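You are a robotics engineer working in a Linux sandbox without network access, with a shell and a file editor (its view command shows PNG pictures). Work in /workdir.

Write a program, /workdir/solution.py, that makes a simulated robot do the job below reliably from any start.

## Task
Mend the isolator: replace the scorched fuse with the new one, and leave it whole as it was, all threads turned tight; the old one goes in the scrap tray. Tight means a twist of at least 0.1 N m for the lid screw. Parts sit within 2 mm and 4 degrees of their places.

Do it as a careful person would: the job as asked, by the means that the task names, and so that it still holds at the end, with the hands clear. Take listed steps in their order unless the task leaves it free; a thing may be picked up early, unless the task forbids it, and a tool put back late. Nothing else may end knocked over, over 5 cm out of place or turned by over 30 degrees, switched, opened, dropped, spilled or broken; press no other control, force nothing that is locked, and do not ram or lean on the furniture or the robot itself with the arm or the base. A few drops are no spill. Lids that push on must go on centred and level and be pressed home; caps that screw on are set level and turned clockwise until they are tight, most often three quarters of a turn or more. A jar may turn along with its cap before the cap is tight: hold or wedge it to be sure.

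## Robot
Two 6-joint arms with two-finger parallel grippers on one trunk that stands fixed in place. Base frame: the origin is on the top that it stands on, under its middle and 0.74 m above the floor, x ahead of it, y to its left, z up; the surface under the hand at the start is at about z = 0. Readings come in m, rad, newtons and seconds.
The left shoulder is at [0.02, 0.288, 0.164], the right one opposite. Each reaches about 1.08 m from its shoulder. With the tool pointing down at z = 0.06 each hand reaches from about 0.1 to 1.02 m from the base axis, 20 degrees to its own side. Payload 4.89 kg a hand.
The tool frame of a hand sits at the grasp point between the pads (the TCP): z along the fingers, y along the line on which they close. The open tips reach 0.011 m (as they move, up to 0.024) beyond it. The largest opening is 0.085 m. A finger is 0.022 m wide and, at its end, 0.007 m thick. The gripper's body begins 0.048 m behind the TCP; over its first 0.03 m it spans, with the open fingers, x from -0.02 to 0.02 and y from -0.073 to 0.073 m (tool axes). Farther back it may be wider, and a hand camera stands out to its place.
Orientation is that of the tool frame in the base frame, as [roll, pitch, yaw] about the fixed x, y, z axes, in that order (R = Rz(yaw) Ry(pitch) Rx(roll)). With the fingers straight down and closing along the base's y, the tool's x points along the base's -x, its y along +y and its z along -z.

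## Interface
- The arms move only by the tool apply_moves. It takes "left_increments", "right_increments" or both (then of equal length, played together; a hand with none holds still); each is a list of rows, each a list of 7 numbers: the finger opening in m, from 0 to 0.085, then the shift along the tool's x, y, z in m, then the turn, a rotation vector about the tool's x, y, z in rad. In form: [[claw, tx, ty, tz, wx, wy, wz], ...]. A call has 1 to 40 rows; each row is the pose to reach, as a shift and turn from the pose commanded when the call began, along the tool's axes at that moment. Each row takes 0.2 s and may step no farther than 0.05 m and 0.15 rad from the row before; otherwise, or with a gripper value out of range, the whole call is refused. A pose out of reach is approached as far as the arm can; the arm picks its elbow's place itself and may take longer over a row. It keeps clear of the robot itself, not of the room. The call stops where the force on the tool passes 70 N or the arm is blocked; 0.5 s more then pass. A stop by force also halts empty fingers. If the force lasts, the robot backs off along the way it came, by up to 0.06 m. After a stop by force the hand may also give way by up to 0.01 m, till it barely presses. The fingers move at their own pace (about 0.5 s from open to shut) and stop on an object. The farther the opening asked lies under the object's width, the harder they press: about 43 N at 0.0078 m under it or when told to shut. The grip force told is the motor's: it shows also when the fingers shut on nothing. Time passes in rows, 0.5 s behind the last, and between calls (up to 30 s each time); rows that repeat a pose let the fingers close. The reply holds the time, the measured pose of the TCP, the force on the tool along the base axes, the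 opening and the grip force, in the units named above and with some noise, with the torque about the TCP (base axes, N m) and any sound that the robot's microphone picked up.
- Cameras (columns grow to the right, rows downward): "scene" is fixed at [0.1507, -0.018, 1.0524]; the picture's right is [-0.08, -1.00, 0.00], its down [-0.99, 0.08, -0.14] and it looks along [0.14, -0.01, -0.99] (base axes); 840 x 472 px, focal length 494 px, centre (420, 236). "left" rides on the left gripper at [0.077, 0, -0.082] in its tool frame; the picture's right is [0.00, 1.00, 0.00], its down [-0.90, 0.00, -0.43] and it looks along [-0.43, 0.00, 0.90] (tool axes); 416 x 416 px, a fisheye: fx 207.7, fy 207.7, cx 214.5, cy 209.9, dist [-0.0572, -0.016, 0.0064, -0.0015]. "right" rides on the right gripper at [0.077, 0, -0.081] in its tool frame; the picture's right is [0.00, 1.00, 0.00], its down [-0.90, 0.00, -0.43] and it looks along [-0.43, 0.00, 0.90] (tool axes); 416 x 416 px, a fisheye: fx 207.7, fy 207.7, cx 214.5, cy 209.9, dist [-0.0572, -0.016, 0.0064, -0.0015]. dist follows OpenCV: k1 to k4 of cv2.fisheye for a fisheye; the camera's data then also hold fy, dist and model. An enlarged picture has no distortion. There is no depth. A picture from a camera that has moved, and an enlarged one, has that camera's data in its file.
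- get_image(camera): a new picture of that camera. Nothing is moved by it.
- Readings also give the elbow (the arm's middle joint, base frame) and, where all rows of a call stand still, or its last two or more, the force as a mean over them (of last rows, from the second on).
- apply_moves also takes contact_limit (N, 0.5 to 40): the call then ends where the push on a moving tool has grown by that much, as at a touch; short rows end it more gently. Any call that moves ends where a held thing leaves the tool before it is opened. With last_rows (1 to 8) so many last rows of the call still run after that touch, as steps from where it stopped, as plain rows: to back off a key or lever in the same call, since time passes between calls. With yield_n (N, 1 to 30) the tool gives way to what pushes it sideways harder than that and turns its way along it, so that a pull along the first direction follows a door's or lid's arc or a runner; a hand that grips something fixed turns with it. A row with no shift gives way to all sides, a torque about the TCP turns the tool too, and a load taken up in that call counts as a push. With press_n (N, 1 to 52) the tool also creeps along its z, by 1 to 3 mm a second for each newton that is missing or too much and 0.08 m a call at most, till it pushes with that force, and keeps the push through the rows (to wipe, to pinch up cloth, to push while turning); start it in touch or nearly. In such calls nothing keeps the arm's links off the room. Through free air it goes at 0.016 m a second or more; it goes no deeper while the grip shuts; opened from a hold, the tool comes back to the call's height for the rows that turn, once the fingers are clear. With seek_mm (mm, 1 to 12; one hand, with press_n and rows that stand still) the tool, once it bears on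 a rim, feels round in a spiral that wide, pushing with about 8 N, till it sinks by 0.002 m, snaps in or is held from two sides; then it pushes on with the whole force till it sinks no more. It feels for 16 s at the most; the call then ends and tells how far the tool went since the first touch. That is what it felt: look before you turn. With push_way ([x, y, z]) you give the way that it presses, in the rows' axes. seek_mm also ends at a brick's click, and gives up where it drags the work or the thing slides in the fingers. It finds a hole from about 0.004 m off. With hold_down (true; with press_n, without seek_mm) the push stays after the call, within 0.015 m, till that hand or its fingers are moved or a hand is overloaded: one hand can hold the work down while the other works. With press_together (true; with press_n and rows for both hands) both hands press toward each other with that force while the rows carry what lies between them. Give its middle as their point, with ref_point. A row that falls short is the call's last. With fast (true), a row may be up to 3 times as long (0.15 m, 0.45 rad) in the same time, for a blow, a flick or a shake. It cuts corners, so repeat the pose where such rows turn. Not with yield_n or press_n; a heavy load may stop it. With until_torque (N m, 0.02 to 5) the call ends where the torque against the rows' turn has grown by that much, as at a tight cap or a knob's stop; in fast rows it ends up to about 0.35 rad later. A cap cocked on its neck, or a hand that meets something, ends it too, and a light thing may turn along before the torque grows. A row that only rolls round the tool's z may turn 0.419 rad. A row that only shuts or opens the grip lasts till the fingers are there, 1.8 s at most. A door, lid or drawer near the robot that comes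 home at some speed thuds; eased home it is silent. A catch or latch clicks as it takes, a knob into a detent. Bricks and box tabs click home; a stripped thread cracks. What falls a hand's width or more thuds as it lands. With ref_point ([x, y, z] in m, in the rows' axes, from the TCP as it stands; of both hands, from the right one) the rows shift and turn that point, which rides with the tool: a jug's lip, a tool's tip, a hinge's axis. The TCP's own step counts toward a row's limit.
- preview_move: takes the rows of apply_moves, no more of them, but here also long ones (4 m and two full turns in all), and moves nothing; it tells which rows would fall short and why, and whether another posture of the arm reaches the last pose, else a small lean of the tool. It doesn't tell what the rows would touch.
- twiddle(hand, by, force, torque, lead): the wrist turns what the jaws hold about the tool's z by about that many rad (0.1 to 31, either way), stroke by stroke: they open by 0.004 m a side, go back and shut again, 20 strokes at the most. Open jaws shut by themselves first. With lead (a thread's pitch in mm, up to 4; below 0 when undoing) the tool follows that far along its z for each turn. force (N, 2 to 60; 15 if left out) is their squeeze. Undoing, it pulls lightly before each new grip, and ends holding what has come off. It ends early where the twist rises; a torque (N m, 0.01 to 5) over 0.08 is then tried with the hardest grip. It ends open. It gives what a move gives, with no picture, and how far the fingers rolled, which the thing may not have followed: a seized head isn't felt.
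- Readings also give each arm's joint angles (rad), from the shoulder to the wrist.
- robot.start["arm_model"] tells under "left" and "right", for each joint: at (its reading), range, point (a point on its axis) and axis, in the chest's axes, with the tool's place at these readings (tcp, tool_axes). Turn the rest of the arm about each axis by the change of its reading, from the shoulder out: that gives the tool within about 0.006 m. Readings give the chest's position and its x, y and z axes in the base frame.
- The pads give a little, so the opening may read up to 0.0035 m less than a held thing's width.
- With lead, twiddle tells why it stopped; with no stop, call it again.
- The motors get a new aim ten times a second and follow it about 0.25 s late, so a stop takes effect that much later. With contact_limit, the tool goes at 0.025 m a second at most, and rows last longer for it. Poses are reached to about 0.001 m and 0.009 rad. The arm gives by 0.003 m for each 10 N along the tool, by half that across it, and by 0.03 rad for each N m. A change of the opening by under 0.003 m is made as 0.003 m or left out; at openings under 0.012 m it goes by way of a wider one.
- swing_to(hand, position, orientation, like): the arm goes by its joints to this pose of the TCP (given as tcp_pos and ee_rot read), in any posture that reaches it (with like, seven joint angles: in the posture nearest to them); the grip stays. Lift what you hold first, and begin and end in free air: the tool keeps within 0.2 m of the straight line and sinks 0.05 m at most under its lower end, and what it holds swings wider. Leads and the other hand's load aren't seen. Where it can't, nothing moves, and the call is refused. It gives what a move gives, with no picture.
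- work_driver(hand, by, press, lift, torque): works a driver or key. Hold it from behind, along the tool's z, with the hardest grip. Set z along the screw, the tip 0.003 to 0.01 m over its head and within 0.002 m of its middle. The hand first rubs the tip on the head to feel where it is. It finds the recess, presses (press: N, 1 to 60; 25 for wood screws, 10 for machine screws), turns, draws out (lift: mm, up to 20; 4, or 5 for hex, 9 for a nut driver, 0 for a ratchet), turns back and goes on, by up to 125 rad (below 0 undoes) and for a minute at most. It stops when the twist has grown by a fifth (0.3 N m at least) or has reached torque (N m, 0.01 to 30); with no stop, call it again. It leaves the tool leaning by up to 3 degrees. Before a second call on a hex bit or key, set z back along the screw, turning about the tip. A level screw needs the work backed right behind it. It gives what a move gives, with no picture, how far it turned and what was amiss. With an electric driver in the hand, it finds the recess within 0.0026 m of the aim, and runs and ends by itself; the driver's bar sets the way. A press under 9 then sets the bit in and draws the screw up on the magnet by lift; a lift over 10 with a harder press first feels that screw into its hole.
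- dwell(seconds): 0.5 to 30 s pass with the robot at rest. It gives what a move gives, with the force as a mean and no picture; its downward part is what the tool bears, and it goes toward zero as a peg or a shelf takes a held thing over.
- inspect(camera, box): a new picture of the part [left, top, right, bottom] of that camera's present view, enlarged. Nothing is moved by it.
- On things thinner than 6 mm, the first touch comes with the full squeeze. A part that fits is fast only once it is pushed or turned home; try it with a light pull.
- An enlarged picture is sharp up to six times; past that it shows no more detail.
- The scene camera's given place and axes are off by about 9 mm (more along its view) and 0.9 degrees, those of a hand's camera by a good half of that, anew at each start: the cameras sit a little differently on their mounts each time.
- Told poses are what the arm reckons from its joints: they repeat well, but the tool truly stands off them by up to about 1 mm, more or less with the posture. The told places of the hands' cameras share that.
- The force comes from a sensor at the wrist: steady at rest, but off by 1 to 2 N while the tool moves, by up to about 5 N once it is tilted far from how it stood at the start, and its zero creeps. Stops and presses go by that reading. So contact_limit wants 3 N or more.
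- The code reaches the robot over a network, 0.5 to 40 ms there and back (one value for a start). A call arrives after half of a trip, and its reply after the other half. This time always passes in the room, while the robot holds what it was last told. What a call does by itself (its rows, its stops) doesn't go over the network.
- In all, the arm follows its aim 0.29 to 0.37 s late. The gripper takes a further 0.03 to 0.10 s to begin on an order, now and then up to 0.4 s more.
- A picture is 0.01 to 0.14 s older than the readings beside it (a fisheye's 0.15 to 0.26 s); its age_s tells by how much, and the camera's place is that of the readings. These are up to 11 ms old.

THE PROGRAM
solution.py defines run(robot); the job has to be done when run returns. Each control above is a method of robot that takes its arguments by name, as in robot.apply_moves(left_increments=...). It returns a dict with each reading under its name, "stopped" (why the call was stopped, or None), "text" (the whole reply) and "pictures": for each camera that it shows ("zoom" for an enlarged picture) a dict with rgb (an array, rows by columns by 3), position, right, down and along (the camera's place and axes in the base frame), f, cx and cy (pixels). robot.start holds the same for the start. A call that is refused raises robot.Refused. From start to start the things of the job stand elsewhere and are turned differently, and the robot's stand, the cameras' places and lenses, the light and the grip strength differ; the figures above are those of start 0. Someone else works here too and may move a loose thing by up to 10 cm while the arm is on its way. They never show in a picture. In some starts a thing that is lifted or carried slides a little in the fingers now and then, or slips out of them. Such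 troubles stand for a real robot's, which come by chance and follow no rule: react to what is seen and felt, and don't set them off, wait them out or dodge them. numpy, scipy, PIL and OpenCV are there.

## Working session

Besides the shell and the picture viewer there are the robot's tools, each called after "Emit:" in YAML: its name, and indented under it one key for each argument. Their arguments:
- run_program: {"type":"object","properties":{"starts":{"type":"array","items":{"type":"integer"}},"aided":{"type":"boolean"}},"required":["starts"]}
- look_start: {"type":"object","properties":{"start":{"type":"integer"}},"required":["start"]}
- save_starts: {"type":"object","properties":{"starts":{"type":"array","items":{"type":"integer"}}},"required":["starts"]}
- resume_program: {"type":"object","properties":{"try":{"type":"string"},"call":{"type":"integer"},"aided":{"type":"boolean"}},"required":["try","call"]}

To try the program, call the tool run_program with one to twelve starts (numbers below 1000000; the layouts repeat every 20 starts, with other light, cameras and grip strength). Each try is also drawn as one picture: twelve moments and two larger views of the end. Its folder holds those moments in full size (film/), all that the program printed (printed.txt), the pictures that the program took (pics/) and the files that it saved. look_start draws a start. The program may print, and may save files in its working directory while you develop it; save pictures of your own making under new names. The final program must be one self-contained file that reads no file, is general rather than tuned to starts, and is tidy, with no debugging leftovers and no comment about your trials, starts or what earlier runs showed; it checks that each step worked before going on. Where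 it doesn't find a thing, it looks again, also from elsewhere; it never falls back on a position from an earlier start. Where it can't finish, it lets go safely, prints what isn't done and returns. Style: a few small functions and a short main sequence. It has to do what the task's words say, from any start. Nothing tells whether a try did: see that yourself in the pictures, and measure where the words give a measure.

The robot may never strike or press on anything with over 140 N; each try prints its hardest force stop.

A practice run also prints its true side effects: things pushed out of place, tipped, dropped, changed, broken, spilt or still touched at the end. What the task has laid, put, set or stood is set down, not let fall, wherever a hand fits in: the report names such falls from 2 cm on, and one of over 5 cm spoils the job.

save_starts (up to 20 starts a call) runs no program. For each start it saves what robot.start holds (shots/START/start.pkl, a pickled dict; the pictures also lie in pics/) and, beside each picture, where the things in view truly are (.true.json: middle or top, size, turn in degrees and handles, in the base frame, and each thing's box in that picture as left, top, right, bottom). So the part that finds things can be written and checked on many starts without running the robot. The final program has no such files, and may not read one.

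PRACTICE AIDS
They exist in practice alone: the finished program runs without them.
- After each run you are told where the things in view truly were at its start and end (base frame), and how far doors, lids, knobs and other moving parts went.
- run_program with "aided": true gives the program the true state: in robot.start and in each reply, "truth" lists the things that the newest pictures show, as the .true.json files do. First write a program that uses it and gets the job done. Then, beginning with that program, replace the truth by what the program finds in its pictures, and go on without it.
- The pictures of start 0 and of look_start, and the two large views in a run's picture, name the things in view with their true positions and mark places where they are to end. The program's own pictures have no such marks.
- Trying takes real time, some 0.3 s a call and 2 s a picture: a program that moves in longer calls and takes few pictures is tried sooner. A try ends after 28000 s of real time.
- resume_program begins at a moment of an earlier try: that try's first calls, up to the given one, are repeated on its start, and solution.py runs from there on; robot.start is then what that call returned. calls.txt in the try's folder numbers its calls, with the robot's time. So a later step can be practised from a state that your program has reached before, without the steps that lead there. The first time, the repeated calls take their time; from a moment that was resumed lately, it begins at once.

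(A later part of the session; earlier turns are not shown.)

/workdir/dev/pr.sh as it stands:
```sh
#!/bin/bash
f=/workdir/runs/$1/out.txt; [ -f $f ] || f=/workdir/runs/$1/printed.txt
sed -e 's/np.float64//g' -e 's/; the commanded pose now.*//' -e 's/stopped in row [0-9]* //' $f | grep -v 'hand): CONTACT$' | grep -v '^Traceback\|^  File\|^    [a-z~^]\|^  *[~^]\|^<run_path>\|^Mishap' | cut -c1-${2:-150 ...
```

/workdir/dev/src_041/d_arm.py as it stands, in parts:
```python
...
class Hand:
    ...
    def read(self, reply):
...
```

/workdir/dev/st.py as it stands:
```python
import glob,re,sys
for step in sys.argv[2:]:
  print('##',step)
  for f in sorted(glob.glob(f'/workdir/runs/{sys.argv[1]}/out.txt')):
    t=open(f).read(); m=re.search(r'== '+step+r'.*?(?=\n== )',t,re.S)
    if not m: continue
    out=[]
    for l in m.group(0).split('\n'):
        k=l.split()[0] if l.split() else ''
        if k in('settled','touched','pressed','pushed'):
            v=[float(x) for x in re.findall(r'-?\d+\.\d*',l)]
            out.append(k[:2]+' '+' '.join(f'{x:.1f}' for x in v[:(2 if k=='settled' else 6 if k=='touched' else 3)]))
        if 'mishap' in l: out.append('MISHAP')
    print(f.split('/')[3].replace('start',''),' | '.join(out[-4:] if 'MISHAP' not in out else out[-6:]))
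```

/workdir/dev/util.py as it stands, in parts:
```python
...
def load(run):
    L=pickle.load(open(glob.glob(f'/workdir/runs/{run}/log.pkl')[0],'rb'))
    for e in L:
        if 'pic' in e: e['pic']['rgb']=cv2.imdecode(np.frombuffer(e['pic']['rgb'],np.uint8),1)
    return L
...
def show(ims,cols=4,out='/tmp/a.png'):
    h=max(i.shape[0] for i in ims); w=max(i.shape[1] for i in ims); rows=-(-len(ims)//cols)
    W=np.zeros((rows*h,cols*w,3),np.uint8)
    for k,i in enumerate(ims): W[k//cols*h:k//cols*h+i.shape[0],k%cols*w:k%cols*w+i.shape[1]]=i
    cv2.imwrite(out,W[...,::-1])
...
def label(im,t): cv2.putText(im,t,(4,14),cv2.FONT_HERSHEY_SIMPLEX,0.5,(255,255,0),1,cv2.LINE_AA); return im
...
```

Emit:
run_program:
  starts: [0,2,4,5,6,10,11,14,17,8,13,19]
  aided: true

```text
start 0: the program ran to its end; ended at 646 s after 389 calls; force stops 0; side effects: none; picture: runs/043_start0/film.png
truly, at the start (base frame, m): isolator middle [0.219, -0.066, 0.026], turned -84.0 degrees; isolator lid middle [0.225, -0.065, 0.059], turned -84.0 degrees; new fuse middle [0.46, -0.15, 0.011], turned -80.0 degrees; lid screw middle [0.216, 0.023, 0.049], turned -84.0 degrees; lid screw middle [0.235, -0.152, 0.049], turned -84.0 degrees; orange service plug middle [0.231, -0.113, 0.057], turned -84.0 degrees; scrap top [0.37, 0.185, 0.004], turned -88.0 degrees; electric cross screwdriver middle [0.434, -0.406, 0.159], turned -72.0 degrees; way bar (green end pushed in: it drives in; red: o middle [0.429, -0.407, 0.108], slid to 0.005 (shut -0.005, open 0.005); leaflet middle [0.692, -0.159, 0.133], turned -90.0 degrees; electric cross screwdriver shaft middle [0.435, -0.406, 0.055], turned to -0.0 degrees (shut 0.0, open 360.0); tool block middle [0.435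, -0.405, 0.035], turned -72.0 degrees; fuse rest middle [0.4, -0.255, 0.009], turned -87.0 degrees; scrap tray middle [0.37, 0.185, 0.011], turned -88.0 degrees; screw stand middle [0.315, -0.255, 0.009], turned -92.0 degrees
truly, at the end (base frame, m): isolator middle [0.219, -0.065, 0.026], turned -85.0 degrees; isolator lid middle [0.225, -0.065, 0.059], turned -85.0 degrees; new fuse middle [0.222, -0.034, 0.027], turned -85.0 degrees; lid screw middle [0.217, 0.023, 0.049], turned 27.0 degrees; lid screw middle [0.233, -0.152, 0.049], turned 1.0 degrees; orange service plug middle [0.23, -0.112, 0.057], turned -85.0 degrees; scorched fuse middle [0.371, 0.185, 0.015], turned -88.0 degrees; scrap top [0.37, 0.185, 0.004], turned -88.0 degrees; electric cross screwdriver middle [0.437, -0.407, 0.159], turned -73.0 degrees; way bar (green end pushed in: it drives in; red: o middle [0.431, -0.408, 0.109], slid to 0.005 (shut -0.005, open 0.005); electric cross screwdriver shaft middle [0.435, -0.406, 0.055], turned to 2096.3 degrees (shut 0.0, open 360.0); tool block middle [0.435, -0.406, 0.035], turned -72.0 degrees; fuse rest middle [0.4, -0.255, 0.009], turned -87.0 degrees; screw stand middle [0.315, -0.255, 0.009], turned -92.0 degrees; leaflet middle [0.692, -0.159, 0.133], turned -90.0 degrees
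truly, parts that move: way bar (green end pushed in: it drives in; red: o slides from -5 (shut) to 5 (open) mm: 5 at the start, -5 to 5 on the way, 5 at the end; electric cross screwdriver shaft turns from 0 (shut) to 360 (open) degrees: -0 at the start, -0 to 5197.8 on the way, 2096.3 at the end
['== end 389 646'] ['choose 0.01 [ 0.2239 -0.0557  0.145 ]'] == end 389 646

start 2: the program ran to its end; ended at 651 s after 396 calls; force stops 0; side effects: none; picture: runs/043_start2/film.png
truly, at the start (base frame, m): isolator middle [0.216, -0.123, 0.026], turned -88.0 degrees; isolator lid middle [0.222, -0.123, 0.059], turned -88.0 degrees; new fuse middle [0.354, -0.157, 0.011], turned 90.0 degrees; lid screw middle [0.219, -0.035, 0.049], turned -88.0 degrees; lid screw middle [0.226, -0.211, 0.049], turned -88.0 degrees; orange service plug middle [0.224, -0.171, 0.057], turned -88.0 degrees; scrap top [0.32, 0.135, 0.004], turned -88.0 degrees; electric cross screwdriver middle [0.327, -0.441, 0.159], turned -98.0 degrees; leaflet middle [0.541, -0.096, 0.133], turned -102.0 degrees; way bar (green end pushed in: it drives in; red: o middle [0.323, -0.44, 0.108], slid to 0.005 (shut -0.005, open 0.005); electric cross screwdriver shaft middle [0.328, -0.441, 0.055], turned to -0.0 degrees (shut 0.0, open 360.0); tool block middle [0.328, -0.441, 0.035], turned -98.0 degrees; fuse rest middle [0.35, -0.305, 0.009], turned -87.0 degrees; scrap tray middle [0.32, 0.135, 0.011], turned -88.0 degrees; screw stand middle [0.265, -0.305, 0.009], turned -92.0 degrees
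truly, at the end (base frame, m): isolator middle [0.215, -0.123, 0.026], turned -88.0 degrees; isolator lid middle [0.222, -0.123, 0.059], turned -88.0 degrees; new fuse middle [0.221, -0.094, 0.027], turned 92.0 degrees; lid screw middle [0.219, -0.035, 0.049], turned 147.0 degrees; lid screw middle [0.224, -0.211, 0.049], turned 55.0 degrees; orange service plug middle [0.223, -0.171, 0.057], turned -88.0 degrees; scorched fuse middle [0.321, 0.135, 0.015], turned -88.0 degrees; scrap top [0.32, 0.135, 0.004], turned -88.0 degrees; electric cross screwdriver middle [0.329, -0.443, 0.159], turned -98.0 degrees; way bar (green end pushed in: it drives in; red: o middle [0.324, -0.442, 0.109], slid to 0.005 (shut -0.005, open 0.005); electric cross screwdriver shaft middle [0.328, -0.443, 0.055], turned to 1421.2 degrees (shut 0.0, open 360.0); fuse rest middle [0.35, -0.305, 0.009], turned -87.0 degrees; tool block middle [0.328, -0.442, 0.035], turned -98.0 degrees; screw stand middle [0.265, -0.305, 0.009], turned -92.0 degrees; leaflet middle [0.541, -0.096, 0.133], turned -102.0 degrees
truly, parts that move: way bar (green end pushed in: it drives in; red: o slides from -5 (shut) to 5 (open) mm: 5 at the start, -5 to 5 on the way, 5 at the end; electric cross screwdriver shaft turns from 0 (shut) to 360 (open) degrees: -0 at the start, -0 to 4571.6 on the way, 1421.2 at the end
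['== end 396 651'] ['choose 0.01 [ 0.2228 -0.1134  0.145 ]', 'choose 0.01 [ 0.2233 -0.112   0.145 ]'] == end 396 651

start 4: the program ran to its end; ended at 787 s after 473 calls; force stops 0; side effects: none; picture: runs/043_start4/film.png
truly, at the start (base frame, m): isolator middle [0.17, -0.165, 0.026], turned -103.0 degrees; isolator lid middle [0.176, -0.167, 0.059], turned -103.0 degrees; new fuse middle [0.372, -0.278, 0.011], turned -36.0 degrees; lid screw middle [0.157, -0.253, 0.049], turned -103.0 degrees; orange service plug middle [0.165, -0.214, 0.057], turned -103.0 degrees; scrap top [0.32, 0.085, 0.004], turned -88.0 degrees; leaflet middle [0.615, -0.08, 0.133], turned -93.0 degrees; electric cross screwdriver middle [0.205, -0.509, 0.159], turned -89.0 degrees; way bar (green end pushed in: it drives in; red: o middle [0.2, -0.509, 0.108], slid to 0.005 (shut -0.005, open 0.005); fuse rest middle [0.35, -0.355, 0.009], turned -87.0 degrees; electric cross screwdriver shaft middle [0.205, -0.509, 0.055], turned to -0.0 degrees (shut 0.0, open 360.0); tool block middle [0.206, -0.509, 0.035], turned -89.0 degrees; screw stand middle [0.265, -0.355, 0.009], turned -92.0 degrees; scrap tray middle [0.32, 0.085, 0.011], turned -88.0 degrees
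truly, at the end (base frame, m): isolator middle [0.168, -0.165, 0.026], turned -104.0 degrees; isolator lid middle [0.174, -0.167, 0.059], turned -104.0 degrees; new fuse middle [0.181, -0.138, 0.027], turned 76.0 degrees; lid screw middle [0.195, -0.081, 0.049], turned -127.0 degrees; lid screw middle [0.154, -0.252, 0.049], turned -60.0 degrees; orange service plug middle [0.163, -0.213, 0.057], turned -104.0 degrees; scorched fuse middle [0.321, 0.085, 0.015], turned -89.0 degrees; scrap top [0.32, 0.085, 0.004], turned -88.0 degrees; electric cross screwdriver middle [0.205, -0.512, 0.159], turned -90.0 degrees; fuse rest middle [0.35, -0.355, 0.009], turned -87.0 degrees; way bar (green end pushed in: it drives in; red: o middle [0.201, -0.511, 0.108], slid to 0.005 (shut -0.005, open 0.005); screw stand middle [0.265, -0.355, 0.009], turned -92.0 degrees; tool block middle [0.206, -0.509, 0.035], turned -89.0 degrees; leaflet middle [0.615, -0.08, 0.133], turned -93.0 degrees
truly, parts that move: way bar (green end pushed in: it drives in; red: o slides from -5 (shut) to 5 (open) mm: 5 at the start, -5 to 5 on the way, 5 at the end; electric cross screwdriver shaft turns from 0 (shut) to 360 (open) degrees: -0 at the start, -0 to 5286.6 on the way, 2122.1 at the end
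['== end 473 787'] ['mishap 204 353 something slipped out of the fingers', 'tight -0.002 [0.2971 0.0443 0.17  ]', 'choose 0.004 [ 0.2109 -0.02    0.1381]', 'choose 0.01 [ 0.1782 -0.1576  0.145 ]', 'choose 0.01 [ 0.1779 -0.1577  0.145 ]'] == end 473 787

start 5: the program ran to its end; ended at 634 s after 390 calls; force stops 0; side effects: none; picture: runs/043_start5/film.png
truly, at the start (base frame, m): isolator middle [0.353, -0.095, 0.026], turned -56.0 degrees; isolator lid middle [0.358, -0.092, 0.059], turned -56.0 degrees; new fuse middle [0.155, -0.167, 0.011], turned -105.0 degrees; lid screw middle [0.309, -0.019, 0.049], turned -56.0 degrees; lid screw middle [0.407, -0.165, 0.049], turned -56.0 degrees; orange service plug middle [0.385, -0.131, 0.057], turned -56.0 degrees; scrap top [0.32, 0.135, 0.004], turned -88.0 degrees; electric cross screwdriver middle [0.325, -0.479, 0.159], turned -93.0 degrees; leaflet middle [0.624, -0.009, 0.133], turned -96.0 degrees; way bar (green end pushed in: it drives in; red: o middle [0.321, -0.479, 0.108], slid to 0.005 (shut -0.005, open 0.005); electric cross screwdriver shaft middle [0.326, -0.479, 0.055], turned to -0.0 degrees (shut 0.0, open 360.0); fuse rest middle [0.35, -0.305, 0.009], turned -87.0 degrees; tool block middle [0.326, -0.479, 0.035], turned -93.0 degrees; return tags bin middle [0.695, 0.41, 0.04], turned -88.0 degrees; scrap tray middle [0.32, 0.135, 0.011], turned -88.0 degrees; screw stand middle [0.265, -0.305, 0.009], turned -92.0 degrees
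truly, at the end (base frame, m): isolator middle [0.352, -0.096, 0.026], turned -57.0 degrees; isolator lid middle [0.357, -0.092, 0.059], turned -57.0 degrees; lid screw middle [0.309, -0.018, 0.049], turned -37.0 degrees; lid screw middle [0.405, -0.166, 0.049], turned -65.0 degrees; orange service plug middle [0.383, -0.132, 0.057], turned -57.0 degrees; scorched fuse middle [0.32, 0.136, 0.015], turned -88.0 degrees; scrap top [0.32, 0.135, 0.004], turned -88.0 degrees; electric cross screwdriver middle [0.327, -0.481, 0.159], turned -93.0 degrees; way bar (green end pushed in: it drives in; red: o middle [0.322, -0.48, 0.109], slid to 0.005 (shut -0.005, open 0.005); fuse rest middle [0.35, -0.305, 0.009], turned -87.0 degrees; screw stand middle [0.265, -0.305, 0.009], turned -92.0 degrees; tool block middle [0.326, -0.479, 0.035], turned -93.0 degrees
truly, parts that move: way bar (green end pushed in: it drives in; red: o slides from -5 (shut) to 5 (open) mm: 5 at the start, -5 to 5 on the way, 5 at the end; electric cross screwdriver shaft turns from 0 (shut) to 360 (open) degrees: -0 at the start, -0 to 5139.6 on the way, 1978.8 at the end
['== end 390 634'] ['choose 0.01 [ 0.3525 -0.0845  0.145 ]', 'choose 0.008 [ 0.1545 -0.1692  0.1365]'] == end 390 634

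start 6: the program ran to its end; ended at 648 s after 400 calls; force stops 0; side effects: none; picture: runs/043_start6/film.png
truly, at the start (base frame, m): isolator middle [0.154, -0.144, 0.026], turned -102.0 degrees; isolator lid middle [0.16, -0.145, 0.059], turned -102.0 degrees; new fuse middle [0.385, -0.212, 0.011], turned -149.0 degrees; lid screw middle [0.179, -0.059, 0.049], turned -102.0 degrees; lid screw middle [0.141, -0.231, 0.049], turned -102.0 degrees; orange service plug middle [0.15, -0.192, 0.057], turned -102.0 degrees; scrap top [0.27, 0.085, 0.004], turned -88.0 degrees; electric cross screwdriver middle [0.31, -0.48, 0.159], turned -72.0 degrees; way bar (green end pushed in: it drives in; red: o middle [0.306, -0.481, 0.108], slid to 0.005 (shut -0.005, open 0.005); leaflet middle [0.594, -0.159, 0.133], turned -91.0 degrees; electric cross screwdriver shaft middle [0.311, -0.48, 0.055], turned to -0.0 degrees (shut 0.0, open 360.0); scrap tray middle [0.27, 0.085, 0.011], turned -88.0 degrees; tool block middle [0.311, -0.48, 0.035], turned -72.0 degrees; fuse rest middle [0.3, -0.355, 0.009], turned -87.0 degrees
truly, at the end (base frame, m): isolator middle [0.152, -0.145, 0.026], turned -103.0 degrees; isolator lid middle [0.159, -0.146, 0.059], turned -103.0 degrees; new fuse middle [0.165, -0.118, 0.027], turned -103.0 degrees; lid screw middle [0.178, -0.061, 0.049], turned -55.0 degrees; lid screw middle [0.139, -0.232, 0.049], turned 60.0 degrees; orange service plug middle [0.148, -0.193, 0.057], turned -103.0 degrees; scorched fuse middle [0.269, 0.086, 0.015], turned -88.0 degrees; scrap top [0.27, 0.085, 0.004], turned -88.0 degrees; electric cross screwdriver middle [0.311, -0.481, 0.159], turned -72.0 degrees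; way bar (green end pushed in: it drives in; red: o middle [0.306, -0.482, 0.109], slid to 0.005 (shut -0.005, open 0.005); electric cross screwdriver shaft middle [0.311, -0.48, 0.055], turned to 1263.2 degrees (shut 0.0, open 360.0); fuse rest middle [0.3, -0.355, 0.009], turned -87.0 degrees; tool block middle [0.311, -0.48, 0.035], turned -72.0 degrees; leaflet middle [0.594, -0.159, 0.133], turned -91.0 degrees; screw stand middle [0.215, -0.355, 0.009], turned -92.0 degrees; return tags bin middle [0.645, 0.36, 0.04], turned -88.0 degrees
truly, parts that move: way bar (green end pushed in: it drives in; red: o slides from -5 (shut) to 5 (open) mm: 5 at the start, -5 to 5 on the way, 5 at the end; electric cross screwdriver shaft turns from 0 (shut) to 360 (open) degrees: -0 at the start, -0 to 4470.3 on the way, 1263.2 at the end
['== end 400 648'] ['choose 0.003 [ 0.1453 -0.2811  0.3   ]', 'tight 0.003 [ 0.1453 -0.2811  0.3   ]', 'tight 0.001 [ 0.1541 -0.1815  0.19  ]', 'choose 0.01 [ 0.1616 -0.1364  0.145 ]', 'choose 0.01 [ 0.1614 -0.1364  0.145 ]'] == end 400 648

start 10: the program ran to its end; ended at 651 s after 395 calls; force stops 0; side effects: none; picture: runs/043_start10/film.png
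truly, at the start (base frame, m): isolator middle [0.231, -0.092, 0.026], turned -71.0 degrees; isolator lid middle [0.237, -0.09, 0.059], turned -71.0 degrees; new fuse middle [0.446, -0.255, 0.011], turned -97.0 degrees; lid screw middle [0.208, -0.007, 0.049], turned -71.0 degrees; lid screw middle [0.266, -0.173, 0.049], turned -71.0 degrees; orange service plug middle [0.253, -0.135, 0.057], turned -71.0 degrees; scrap top [0.32, 0.135, 0.004], turned -88.0 degrees; leaflet middle [0.652, -0.007, 0.133], turned -87.0 degrees; return tags bin middle [0.695, 0.41, 0.04], turned -88.0 degrees; scrap tray middle [0.32, 0.135, 0.011], turned -88.0 degrees; fuse rest middle [0.35, -0.305, 0.009], turned -87.0 degrees; electric cross screwdriver middle [0.238, -0.466, 0.159], turned -109.0 degrees
truly, at the end (base frame, m): isolator middle [0.23, -0.093, 0.026], turned -71.0 degrees; isolator lid middle [0.236, -0.091, 0.059], turned -72.0 degrees; new fuse middle [0.226, -0.063, 0.027], turned -71.0 degrees; lid screw middle [0.208, -0.008, 0.049], turned -111.0 degrees; lid screw middle [0.264, -0.174, 0.049], turned 35.0 degrees; orange service plug middle [0.251, -0.136, 0.057], turned -72.0 degrees; scorched fuse middle [0.32, 0.136, 0.015], turned -88.0 degrees; scrap top [0.32, 0.135, 0.004], turned -88.0 degrees; electric cross screwdriver middle [0.24, -0.467, 0.159], turned -109.0 degrees; way bar (green end pushed in: it drives in; red: o middle [0.235, -0.466, 0.109], slid to 0.005 (shut -0.005, open 0.005); fuse rest middle [0.35, -0.305, 0.009], turned -87.0 degrees; screw stand middle [0.265, -0.305, 0.009], turned -92.0 degrees; tool block middle [0.239, -0.467, 0.035], turned -109.0 degrees
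truly, parts that move: way bar (green end pushed in: it drives in; red: o slides from -5 (shut) to 5 (open) mm: 5 at the start, -5 to 5 on the way, 5 at the end; electric cross screwdriver shaft turns from 0 (shut) to 360 (open) degrees: -0 at the start, -74.2 to 4909.3 on the way, 1694 at the end
['== end 395 651'] ['short [ 2.9 -1.3  1.5]', 'choose 0.01 [ 0.2337 -0.0819  0.145 ]', 'choose 0.01 [ 0.234  -0.0818  0.145 ]', 'short [-1.1304 -0.811  -2.8097]'] == end 395 651

start 11: the program ran to its end; ended at 693 s after 434 calls; force stops 0; side effects: none; picture: runs/043_start11/film.png
truly, at the start (base frame, m): isolator middle [0.238, -0.105, 0.026], turned -59.0 degrees; isolator lid middle [0.244, -0.101, 0.059], turned -59.0 degrees; new fuse middle [0.448, -0.35, 0.011], turned 66.0 degrees; lid screw middle [0.199, -0.026, 0.049], turned -59.0 degrees; lid screw middle [0.289, -0.177, 0.049], turned -59.0 degrees; orange service plug middle [0.268, -0.143, 0.057], turned -59.0 degrees; scrap top [0.32, 0.135, 0.004], turned -88.0 degrees; electric cross screwdriver middle [0.27, -0.484, 0.159], turned -91.0 degrees; way bar (green end pushed in: it drives in; red: o middle [0.266, -0.484, 0.108], slid to 0.005 (shut -0.005, open 0.005); electric cross screwdriver shaft middle [0.271, -0.485, 0.055], turned to -0.0 degrees (shut 0.0, open 360.0); tool block middle [0.271, -0.485, 0.035], turned -91.0 degrees; fuse rest middle [0.35, -0.305, 0.009], turned -87.0 degrees; leaflet middle [0.629, -0.151, 0.133], turned -99.0 degrees; screw stand middle [0.265, -0.305, 0.009], turned -92.0 degrees; scrap tray middle [0.32, 0.135, 0.011], turned -88.0 degrees; return tags bin middle [0.695, 0.41, 0.04], turned -88.0 degrees
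truly, at the end (base frame, m): isolator middle [0.238, -0.105, 0.026], turned -60.0 degrees; isolator lid middle [0.244, -0.101, 0.059], turned -60.0 degrees; new fuse middle [0.229, -0.075, 0.027], turned 120.0 degrees; lid screw middle [0.2, -0.025, 0.049], turned -130.0 degrees; lid screw middle [0.287, -0.178, 0.049], turned -82.0 degrees; orange service plug middle [0.267, -0.143, 0.057], turned -60.0 degrees; scorched fuse middle [0.321, 0.136, 0.015], turned -88.0 degrees; scrap top [0.32, 0.135, 0.004], turned -88.0 degrees; electric cross screwdriver middle [0.273, -0.485, 0.159], turned -91.0 degrees; way bar (green end pushed in: it drives in; red: o middle [0.268, -0.485, 0.109], slid to 0.005 (shut -0.005, open 0.005); fuse rest middle [0.35, -0.305, 0.009], turned -87.0 degrees; screw stand middle [0.265, -0.305, 0.009], turned -92.0 degrees; tool block middle [0.272, -0.486, 0.035], turned -91.0 degrees; leaflet middle [0.629, -0.151, 0.133], turned -99.0 degrees
truly, parts that move: way bar (green end pushed in: it drives in; red: o slides from -5 (shut) to 5 (open) mm: 5 at the start, -5 to 5 on the way, 5 at the end; electric cross screwdriver shaft turns from 0 (shut) to 360 (open) degrees: -0 at the start, -0 to 4456.9 on the way, 1226.6 at the end
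['== end 434 693'] ['short [ 2.4 -1.5  1.2]', 'choose 0.01 [ 0.2402 -0.0941  0.145 ]', 'choose 0.01 [ 0.2392 -0.0932  0.145 ]'] == end 434 693

start 14: the program ran to its end; ended at 655 s after 412 calls; force stops 0; side effects: none; picture: runs/043_start14/film.png
truly, at the start (base frame, m): isolator middle [0.313, -0.09, 0.026], turned -88.0 degrees; isolator lid middle [0.319, -0.09, 0.059], turned -88.0 degrees; lid screw middle [0.317, -0.002, 0.049], turned -88.0 degrees; lid screw middle [0.322, -0.178, 0.049], turned -88.0 degrees; orange service plug middle [0.32, -0.138, 0.057], turned -88.0 degrees; scrap top [0.32, 0.135, 0.004], turned -88.0 degrees; leaflet middle [0.527, -0.136, 0.133], turned -94.0 degrees; scrap tray middle [0.32, 0.135, 0.011], turned -88.0 degrees; return tags bin middle [0.695, 0.41, 0.04], turned -88.0 degrees; fuse rest middle [0.35, -0.305, 0.009], turned -87.0 degrees
truly, at the end (base frame, m): isolator middle [0.312, -0.091, 0.026], turned -89.0 degrees; isolator lid middle [0.318, -0.09, 0.059], turned -89.0 degrees; lid screw middle [0.316, -0.003, 0.049], turned 124.0 degrees; lid screw middle [0.32, -0.179, 0.049], turned -71.0 degrees; orange service plug middle [0.319, -0.139, 0.057], turned -89.0 degrees; scorched fuse middle [0.32, 0.136, 0.015], turned -88.0 degrees; scrap top [0.32, 0.135, 0.004], turned -88.0 degrees; electric cross screwdriver middle [0.248, -0.467, 0.159], turned -83.0 degrees; leaflet middle [0.527, -0.136, 0.133], turned -94.0 degrees; fuse rest middle [0.35, -0.305, 0.009], turned -87.0 degrees; screw stand middle [0.265, -0.305, 0.009], turned -92.0 degrees; tool block middle [0.248, -0.468, 0.035], turned -84.0 degrees
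truly, parts that move: way bar (green end pushed in: it drives in; red: o slides from -5 (shut) to 5 (open) mm: 5 at the start, -5 to 5 on the way, 5 at the end; electric cross screwdriver shaft turns from 0 (shut) to 360 (open) degrees: -0 at the start, -0 to 5272.3 on the way, 2067.6 at the end
['== end 412 655'] ['choose 0.01 [ 0.3186 -0.0809  0.145 ]', 'choose 0.01 [ 0.3189 -0.0809  0.145 ]'] == end 412 655

start 17: the program ran to its end; ended at 765 s after 456 calls; force stops 2, the hardest at 70 N; side effects: none; picture: runs/043_start17/film.png
truly, at the start (base frame, m): isolator middle [0.176, -0.079, 0.026], turned -102.0 degrees; isolator lid middle [0.183, -0.081, 0.059], turned -102.0 degrees; new fuse middle [0.498, -0.3, 0.011], turned -158.0 degrees; lid screw middle [0.2, 0.006, 0.049], turned -102.0 degrees; lid screw middle [0.165, -0.167, 0.049], turned -102.0 degrees; orange service plug middle [0.173, -0.128, 0.057], turned -102.0 degrees; scrap top [0.407, 0.022, 0.004], turned -176.0 degrees; leaflet middle [0.665, 0.02, 0.133], turned -91.0 degrees; electric cross screwdriver middle [0.351, -0.413, 0.159], turned -91.0 degrees; way bar (green end pushed in: it drives in; red: o middle [0.347, -0.413, 0.108], slid to 0.005 (shut -0.005, open 0.005); scrap tray middle [0.407, 0.022, 0.011], turned -176.0 degrees; tool block middle [0.352, -0.413, 0.035], turned -91.0 degrees; fuse rest middle [0.4, -0.255, 0.009], turned -87.0 degrees; screw stand middle [0.315, -0.255, 0.009], turned -92.0 degrees
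truly, at the end (base frame, m): isolator middle [0.175, -0.08, 0.026], turned -102.0 degrees; isolator lid middle [0.181, -0.082, 0.059], turned -102.0 degrees; new fuse middle [0.188, -0.051, 0.027], turned -102.0 degrees; lid screw middle [0.2, 0.005, 0.049], turned 128.0 degrees; lid screw middle [0.163, -0.167, 0.049], turned 21.0 degrees; orange service plug middle [0.171, -0.128, 0.057], turned -102.0 degrees; scorched fuse middle [0.408, 0.023, 0.015], turned -175.0 degrees; scrap top [0.407, 0.022, 0.004], turned -176.0 degrees; electric cross screwdriver middle [0.351, -0.414, 0.159], turned -91.0 degrees; way bar (green end pushed in: it drives in; red: o middle [0.346, -0.414, 0.108], slid to 0.005 (shut -0.005, open 0.005); tool block middle [0.352, -0.414, 0.035], turned -91.0 degrees; fuse rest middle [0.4, -0.255, 0.009], turned -87.0 degrees; screw stand middle [0.315, -0.255, 0.009], turned -92.0 degrees
truly, parts that move: way bar (green end pushed in: it drives in; red: o slides from -5 (shut) to 5 (open) mm: 5 at the start, -5 to 5 on the way, 5 at the end; electric cross screwdriver shaft turns from 0 (shut) to 360 (open) degrees: -0 at the start, -0 to 5290.7 on the way, 2131.8 at the end
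['== end 456 765'] ['HIT 193 put the scorched fuse in the scrap tray', 'HIT 194 put the scorched fuse in the scrap tray', 'mishap 201 343 the scorched fuse does not come out', 'pinch new fuse 0.0003 0.0359', 'choose 0.01 [ 0.1846 -0.0711  0.145 ]'] == end 456 765

start 8: the program ran to its end; ended at 704 s after 420 calls; force stops 0; side effects: none; picture: runs/043_start8/film.png
truly, at the start (base frame, m): isolator middle [0.163, -0.173, 0.026], turned -152.0 degrees; isolator lid middle [0.166, -0.178, 0.059], turned -152.0 degrees; new fuse middle [0.347, -0.125, 0.011], turned 67.0 degrees; lid screw middle [0.243, -0.136, 0.049], turned -152.0 degrees; lid screw middle [0.088, -0.22, 0.049], turned -152.0 degrees; orange service plug middle [0.123, -0.201, 0.057], turned -152.0 degrees; scrap top [0.37, 0.085, 0.004], turned -88.0 degrees; electric cross screwdriver middle [0.364, -0.539, 0.159], turned -110.0 degrees; way bar (green end pushed in: it drives in; red: o middle [0.359, -0.537, 0.108], slid to 0.005 (shut -0.005, open 0.005); electric cross screwdriver shaft middle [0.365, -0.539, 0.055], turned to -0.0 degrees (shut 0.0, open 360.0); tool block middle [0.365, -0.539, 0.035], turned -110.0 degrees; fuse rest middle [0.4, -0.355, 0.009], turned -87.0 degrees; scrap tray middle [0.37, 0.085, 0.011], turned -88.0 degrees; screw stand middle [0.315, -0.355, 0.009], turned -92.0 degrees; leaflet middle [0.7, -0.155, 0.133], turned -92.0 degrees
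truly, at the end (base frame, m): isolator middle [0.159, -0.173, 0.026], turned -153.0 degrees; isolator lid middle [0.162, -0.179, 0.059], turned -153.0 degrees; new fuse middle [0.189, -0.165, 0.027], turned 27.0 degrees; lid screw middle [0.24, -0.139, 0.049], turned -134.0 degrees; lid screw middle [0.083, -0.219, 0.049], turned -137.0 degrees; orange service plug middle [0.119, -0.201, 0.057], turned -153.0 degrees; scorched fuse middle [0.371, 0.085, 0.015], turned -178.0 degrees; scrap top [0.37, 0.085, 0.004], turned -88.0 degrees; electric cross screwdriver middle [0.364, -0.54, 0.159], turned -110.0 degrees; way bar (green end pushed in: it drives in; red: o middle [0.359, -0.538, 0.109], slid to 0.005 (shut -0.005, open 0.005); fuse rest middle [0.4, -0.355, 0.009], turned -87.0 degrees; screw stand middle [0.315, -0.355, 0.009], turned -92.0 degrees; electric cross screwdriver shaft middle [0.364, -0.539, 0.055], turned to 2169.9 degrees (shut 0.0, open 360.0); tool block middle [0.364, -0.539, 0.035], turned -110.0 degrees
truly, parts that move: way bar (green end pushed in: it drives in; red: o slides from -5 (shut) to 5 (open) mm: 5 at the start, -5 to 5 on the way, 5 at the end; electric cross screwdriver shaft turns from 0 (shut) to 360 (open) degrees: -0 at the start, -0 to 5305.9 on the way, 2169.9 at the end
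['== end 420 704'] ['pinch new fuse 0.0007 0.036', 'choose 0.01 [ 0.1737 -0.173   0.145 ]', 'short [ 0.3824  0.2762 -5.7442]'] == end 420 704

start 13: the program ran to its end; ended at 643 s after 409 calls; force stops 0; side effects: none; picture: runs/043_start13/film.png
truly, at the start (base frame, m): isolator middle [0.182, -0.08, 0.026], turned -93.0 degrees; isolator lid middle [0.189, -0.08, 0.059], turned -93.0 degrees; new fuse middle [0.314, -0.2, 0.011], turned -4.0 degrees; lid screw middle [0.194, 0.008, 0.049], turned -93.0 degrees; lid screw middle [0.183, -0.168, 0.049], turned -93.0 degrees; orange service plug middle [0.186, -0.128, 0.057], turned -93.0 degrees; scrap top [0.32, 0.135, 0.004], turned -88.0 degrees; electric cross screwdriver middle [0.375, -0.461, 0.159], turned -52.0 degrees; leaflet middle [0.641, -0.149, 0.133], turned -88.0 degrees; way bar (green end pushed in: it drives in; red: o middle [0.371, -0.464, 0.108], slid to 0.005 (shut -0.005, open 0.005); electric cross screwdriver shaft middle [0.376, -0.461, 0.055], turned to -0.0 degrees (shut 0.0, open 360.0); tool block middle [0.376, -0.461, 0.035], turned -52.0 degrees; scrap tray middle [0.32, 0.135, 0.011], turned -88.0 degrees; fuse rest middle [0.35, -0.305, 0.009], turned -87.0 degrees; return tags bin middle [0.695, 0.41, 0.04], turned -88.0 degrees
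truly, at the end (base frame, m): isolator middle [0.182, -0.08, 0.026], turned -94.0 degrees; isolator lid middle [0.188, -0.08, 0.059], turned -94.0 degrees; new fuse middle [0.19, -0.05, 0.027], turned 86.0 degrees; lid screw middle [0.194, 0.007, 0.049], turned 59.0 degrees; lid screw middle [0.182, -0.168, 0.049], turned -50.0 degrees; orange service plug middle [0.185, -0.128, 0.057], turned -94.0 degrees; scorched fuse middle [0.321, 0.136, 0.015], turned -88.0 degrees; scrap top [0.32, 0.135, 0.004], turned -88.0 degrees; electric cross screwdriver middle [0.376, -0.458, 0.159], turned -53.0 degrees; fuse rest middle [0.35, -0.305, 0.009], turned -87.0 degrees; tool block middle [0.376, -0.461, 0.035], turned -52.0 degrees; screw stand middle [0.265, -0.305, 0.009], turned -92.0 degrees; leaflet middle [0.641, -0.149, 0.133], turned -88.0 degrees
truly, parts that move: way bar (green end pushed in: it drives in; red: o slides from -5 (shut) to 5 (open) mm: 5 at the start, -5 to 5 on the way, 5 at the end; electric cross screwdriver shaft turns from 0 (shut) to 360 (open) degrees: -0 at the start, -0 to 5562.8 on the way, 2366.6 at the end
['== end 409 643'] ['pinch guard 0.0077 0.0581'] == end 409 643

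start 19: the program ran to its end; ended at 819 s after 554 calls; force stops 0; side effects: none; picture: runs/043_start19/film.png
truly, at the start (base frame, m): isolator middle [0.251, -0.098, 0.026], turned -111.0 degrees; isolator lid middle [0.258, -0.101, 0.059], turned -111.0 degrees; new fuse middle [0.059, -0.172, 0.011], turned 172.0 degrees; lid screw middle [0.289, -0.018, 0.049], turned -111.0 degrees; lid screw middle [0.226, -0.183, 0.049], turned -111.0 degrees; orange service plug middle [0.241, -0.145, 0.057], turned -111.0 degrees; scrap top [0.22, 0.135, 0.004], turned -88.0 degrees; leaflet middle [0.518, 0.001, 0.133], turned -80.0 degrees; electric cross screwdriver middle [0.253, -0.456, 0.159], turned -118.0 degrees; way bar (green end pushed in: it drives in; red: o middle [0.249, -0.454, 0.108], slid to 0.005 (shut -0.005, open 0.005); tool block middle [0.254, -0.457, 0.035], turned -118.0 degrees; fuse rest middle [0.25, -0.305, 0.009], turned -87.0 degrees; screw stand middle [0.165, -0.305, 0.009], turned -92.0 degrees
truly, at the end (base frame, m): isolator middle [0.25, -0.098, 0.026], turned -111.0 degrees; isolator lid middle [0.257, -0.1, 0.059], turned -111.0 degrees; lid screw middle [0.288, -0.018, 0.049], turned 36.0 degrees; lid screw middle [0.224, -0.183, 0.049], turned 63.0 degrees; orange service plug middle [0.239, -0.145, 0.057], turned -111.0 degrees; scorched fuse middle [0.22, 0.136, 0.015], turned -88.0 degrees; scrap top [0.22, 0.135, 0.004], turned -88.0 degrees; electric cross screwdriver middle [0.254, -0.455, 0.159], turned -118.0 degrees; way bar (green end pushed in: it drives in; red: o middle [0.25, -0.453, 0.109], slid to 0.005 (shut -0.005, open 0.005); fuse rest middle [0.25, -0.305, 0.009],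 turned -87.0 degrees; tool block middle [0.254, -0.456, 0.035], turned -118.0 degrees; return tags bin middle [0.595, 0.41, 0.04], turned -88.0 degrees; screw stand middle [0.165, -0.305, 0.009], turned -92.0 degrees; leaflet middle [0.518, 0.001, 0.133], turned -80.0 degrees
truly, parts that move: way bar (green end pushed in: it drives in; red: o slides from -5 (shut) to 5 (open) mm: 5 at the start, -5 to 5 on the way, 5 at the end; electric cross screwdriver shaft turns from 0 (shut) to 360 (open) degrees: -0 at the start, -0 to 5554.2 on the way, 2429.9 at the end
['== end 554 819'] ['choose 0.007 [ 0.43   -0.25    0.1365]', 'choose 0.008 [ 0.4298 -0.2505  0.1365]'] == end 554 819
```

```bash
cd /workdir/dev; cp -r src src_043; for f in ../runs/043*/out.txt; do echo -n "$(basename $(dirname $f)) "; grep -h -e '^   head' -e '^   dip' $f | sed 's/\[.*//' | tr -s ' \n' ' '; echo; done; python3 st.py '043*' 'put the lid' | cut -c1-120;  ./pr.sh 043_start17 | awk '/== put the scor/{p=1} /== put the guard/{exit} p' | head -40; grep '^==' ../runs/043_start19/out.txt
```

```text
043_start0  dip 0 head 0.998 0.97 head 0.994 0.501 
043_start10  dip 0 head 0.997 0.65 head 0.998 0.974 
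043_start11  dip 0 head 0.997 0.968 head 0.993 0.363 
043_start13  dip 0 head 0.228 0.459 dip 1 head 0.993 0.96 head 0.996 0.194 
043_start14  dip 0 head 0.894 0.374 dip 1 head 0.937 0.268 dip 2 head 0.946 0.286 dip 3 head 0.954 0.362 head 0.998 0.961 
043_start17  dip 0 head 0.997 0.973 head 0.993 0.536 
043_start19  dip 0 head 0.893 0.418 dip 1 head 0.887 0.437 dip 2 head 0.818 0.371 dip 3 head 0.84 0.414 dip 4 head 0.79 0.38 dip 5 head 0.618 0.539 dip 6 head 0.659 0.386 dip 7 head 0.252 0.471 dip 8 head 0.33 0.439 dip 9 head 0.756 0.467 dip 0 head 0.903 0.445 dip 1 head 0.879 0.463 dip 2 head 0.93 0.375 dip 3 head 0.84 0.385 dip 4 head 0.986 0.376 head 0.999 0.964 
043_start2  dip 0 head 0.973 0.242 head 0.997 0.966 
043_start4  dip 0 head 0.944 0.582 dip 1 head 0.932 0.586 dip 2 head 0.972 0.589 head 0.997 0.957 
043_start5  dip 0 head 0.964 0.259 head 0.997 0.956 
043_start6  dip 0 head 0.997 0.966 head 0.963 0.431 
043_start8  dip 0 head 0.484 0.875 dip 1 head 0.996 0.969 head 0.999 0.324 
## put the lid
043_0 se -0.7 0.4 | to -0.2 -1.1 4.7 0.1 -1.2 -2.3 | pr 0.1 -0.3 2.3 | pu 0.1 0.0 1.7
043_10 se -0.6 0.1 | to -0.0 0.4 4.2 -0.5 -0.1 -2.3 | pr -0.1 1.2 -0.1
043_11 se 0.0 0.0 | to 0.3 0.4 -0.2 1.0 -2.0 0.4 | pr 0.6 0.5 -0.4
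043_13 se -0.5 -0.3 | to -0.0 -0.1 0.8 0.4 0.2 -0.8 | pr 0.3 0.9 0.2
043_14 se 0.3 -0.9 | to -0.3 0.9 -0.1 -0.5 -0.1 0.8 | pr -0.3 1.2 -0.2
043_17 se -0.2 0.1 | to 0.1 0.8 3.0 -0.1 0.4 -1.7 | pr 0.0 0.9 0.7
043_19 to 0.3 0.3 17.6 -0.3 -0.2 -1.5 | se 0.0 0.3 | to 0.2 0.3 0.6 -0.5 0.1 -1.2 | pr 0.4 1.1 -0.0
043_2 se -0.4 -0.0 | to 0.4 -0.3 3.4 0.8 0.5 -0.7 | pr 0.1 0.3 0.7
043_4 se -0.0 -0.2 | to -0.3 -0.0 2.7 0.1 -0.3 -1.1 | pr -0.2 0.1 1.8 | pu -0.2 0.3 1.5
043_5 se 0.5 -0.3 | to 0.6 -0.5 0.0 0.5 0.0 0.1 | pr 0.3 -0.3 0.0
043_6 se -0.2 -0.1 | to -0.3 0.7 4.6 0.9 1.7 -5.9 | pr -0.2 -0.6 0.6
043_8 se 0.7 -1.4 | to 0.4 0.5 2.4 0.0 -0.1 -0.4 | pr 1.3 0.9 0.2
== put the scorched fuse in the scrap tray 176 299
   sight isolator [ 0.1153 -0.055 ] [-0.01  0.89  0.89]
grasp        [184 t312] r p[ 0.1882 -0.0517  0.0433] F[-2.7 -1.3  0.9] M[ 0.26 -0.01  0.  ] gap 0.0216
   bias scorched fuse [ 3.5734 -0.5725 -4.264 ] 0.04
hold touch   [192 t328] l p[0.2045 0.0247 0.0747] F[1.2 0.2 2.1] M[ 0.18  0.1  -0.08] gap 0.0
    [ 0.2377  0.3416 -0.1081]
!! HIT 193 put the scorched fuse in the scrap tray
   [193 t329] (left hand): the force on the tool passed its limit at 70 N (the readings are from after the stop)
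!! HIT 194 put the scorched fuse in the scrap tray
   [194 t330] (left hand): the force on the tool passed its limit at 70 N (the readings are from after the stop)
!! mishap 201 343 the scorched fuse does not come out
   sight isolator [-0.2603 -0.2662] [0.06 0.89 0.89]
grasp        [209 t354] r p[ 0.1882 -0.052   0.0435] F[-0.9 -1.9  1.5] M[ 0.18 -0.19  0.  ] gap 0.0216
   bias scorched fuse [ 2.1309 -1.1696  0.557 ] 0.06
hold touch   [217 t369] l p[0.2042 0.0244 0.0751] F[ 1.1 -0.1  1.6] M[ 0.14  0.1  -0.08] gap 0.0
    [0.3171 0.2835 0.2919]
   [219 t374] heard: pop
   sight scrap tray [0.2785 3.3453] [-1.43  0.78  0.48]
   gauge scorched fuse [ 0.51  0.4   0.38  0.39 -0.14  0.2 ] [-0. -0.  0.]
   settled [-0.1918 -0.2304 13.8004]
   touched [ 0.3628  0.2231 -0.4996] [-0.1 -0.8  0.4]
== press the new fuse in 236 403
   sight isolator [-0.0815  0.1589] [0.03 0.9  0.85]
   sight new fuse [-1.3953 -0.9225] [1.67 0.99 0.9 ]
grasp        [244 t418] r p[ 0.5048 -0.2976  0.029 ] F[-1.2 -0.8  0.2] M[ 0.1  -0.16 -0.03] gap 0.0
!! pinch new fuse 0.0003 0.0359
   sight new fuse [ 6.333  -2.0698] [-12.54   0.1    0.  ]
   spot new fuse (array([ 0.4348, -0.3477,  0.    ]), (29.999999999999993)) 0.8986287873319171
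   sight new fuse [2.4886 0.027 ] [1.29 0.88 0.91]
grasp        [257 t439] r p[ 0.4474 -0.3412  0.0285] F[ 0.4 -1.2 -0.3] M[ 0.14  0.08 -0.15] gap 0.0216
   bias new fuse [ 1.221   0.3551 -0.3733] 0.53
   gauge new fuse [0.54 0.43 0.41 0.41 0.39 0.19] [-0.  0. -0.]
   settled [-0.106   0.1736 14.0754]
   touched [ 0.194   0.5736 -0.8246] [-1.2 -0.8  1.5]
   sight isolator [0.3019 0.1635] [-0.05  0.9   0.86]
   sight new fuse [-0.6397 -0.8462] [0.27 0.84 0.94]
grasp        [279 t480] r p[0.3895 0.1488 0.0268] F[ 0.3 -0.6  0.4] M[ 0.13  0.02 -0.02] gap 0.0219
   bias new fuse [0.3614 0.1649 0.8181] 0.83
   gauge new fuse [0.49 0.41 0.37 0.04 0.14 0.21] [ 0.  0. -0.]
   settled [ 0.3119  0.239  16.1009]
== find the things 0 0
== pull the plug 24 46
== undo the screws and take the lid off 54 103
== take the guard off 148 254
== put the scorched fuse in the scrap tray 169 290
== press the new fuse in 204 352
== put the guard back 249 438
== put the lid back 274 482
== tighten the lid screws 448 650
== press the plug home 525 765
== end 554 819
```

```bash
cd /workdir/dev; cat t9.py; cut -c1-150 ../runs/038_start17/out.txt | grep -v '^   \[' | head -30; cat > /tmp/q.py <<'E'
exec(open('util.py').read())
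ims=[]
for run in ('043_start19','043_start14','043_start4'):
    L=[e for e in load(run) if e['tag'].startswith('put the lid') and 'kind' not in e and e['pic'].get('model')!='fisheye']
    for k in (0,2,3,5,6,8): ims.append(label(cv2.resize(L[k]['pic']['rgb'][100:320,100:320],(230,230)),f"{run[4:]} {k} "+str([round(1e3*(t['centre'][2]+0.032-L[k]['pose'][2,3])) for t in L[k]['truth'] if t['name']=='lid screw'])))
show(ims,6)
E
python3 /tmp/q.py
```

```text
def main(robot):
    b=Bench(robot); h=b.right
    for hand in (b.left,b.right): hand.slide(raised(hand.pose,HIGH-hand.pose[2,3]))
    b.travel(b.left,REST['left']); b.travel(h,down(0.45,-0.4,HIGH)); rng=np.random.default_rng(which(robot)); out=[]
    while len(out)<500:
        a=rng.uniform(-0.7,1.2); z=rng.choice([rng.uniform(0.03,0.37),rng.uniform(0.15,0.3)]); o=down(0,0,z,rng.uniform(-3.2,3.2),rng.choice([0,rng.uniform(-0.8,0.8),rng.uniform(-0.8,0.3)]))
        ray=[at(*(np.array([0.06+r*np.cos(a),-0.42+r*np.sin(a)])-carry(o,WRIST)[:2]))@o for r in np.linspace(0.42,0.15,19)]
        S=[arm_shape(1,p) for p in ray]
        if not S[0] or abs(S[0].roll)>2.9: continue
        way=sweep(1,h.pose,ray[0],0); way=way[len(way)%3+2::3][:20]+[ray[0]]
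        t=robot.preview_move(**h.rows(way+ray[1:]))['text']
        out.append((len(way),ray,t))
    pickle.dump(out,open('prev.pkl','wb')); print(out[0][2],out[1][2]); print('ok')
!! HIT 3 
0.004 ['stops so far: 1, the hardest at 88 N'] stopped in row 9 (left hand): the force on the tool passed its limit at 88 N (the readings are from aft
!! HIT 5 
0.004 ['stops so far: 2, the hardest at 88 N'] stopped in row 8 (left hand): the force on the tool passed its limit at 70 N (the readings are from aft
0.004 ['stops so far: 2, the hardest at 88 N'] stopped in row 8 (left hand): the force on the tool changed by as much as was asked; the commanded pose
0.002 ['stops so far: 2, the hardest at 88 N'] stopped in row 13 (left hand): the force on the tool changed by as much as was asked; the commanded pos
0.002 ['stops so far: 2, the hardest at 88 N'] stopped in row 13 (left hand): the force on the tool changed by as much as was asked; the commanded pos
0.002 ['stops so far: 2, the hardest at 88 N'] stopped in row 14 (left hand): the force on the tool changed by as much as was asked; the commanded pos
0.001 ['stops so far: 2, the hardest at 88 N'] stopped in row 24 (left hand): the force on the tool changed by as much as was asked; the commanded pos
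0.001 ['stops so far: 2, the hardest at 88 N'] stopped in row 23 (left hand): the force on the tool changed by as much as was asked; the commanded pos
time: 337.2
left_tcp_pos: [0.2036, 0.0249, 0.0749]
left_ee_rot: [-3.136, 0.595, 1.37]
left_ft_force: [1.1, 0.5, 2.3]
left_moment: [0.16, 0.05, -0.05]
left_finger_gap: 0.0
left_grasp_force: 0.1
left_joint angles: [0.55, -0.04, 0.0, 2.637, 2.819, 1.014, -1.161]
left_elbow: [0.042, 0.4231, 0.5891]
right_tcp_pos: [0.1885, -0.051, 0.0425]
right_ee_rot: [-3.14, -0.007, -1.773]
right_ft_force: [-0.2, -1.4, 0.3]
right_moment: [0.21, -0.06, -0.06]
right_finger_gap: 0.0213
right_grasp_force: 42.9
right_joint angles: [0.888, 0.049, 0.0, 2.409, 2.452, 1.576, -0.48]
right_elbow: [0.067, -0.4001, 0.5888]
left joints allow a turn about the tool's z of: [1.745, -4.189]
chest position: [-0.0, -0.0002, 0.1641]
chest axes: [[1.0, 0.0, 0.0], [0.0, 1.0, 0.0], [0.0, 0.0, 1.0]]
```

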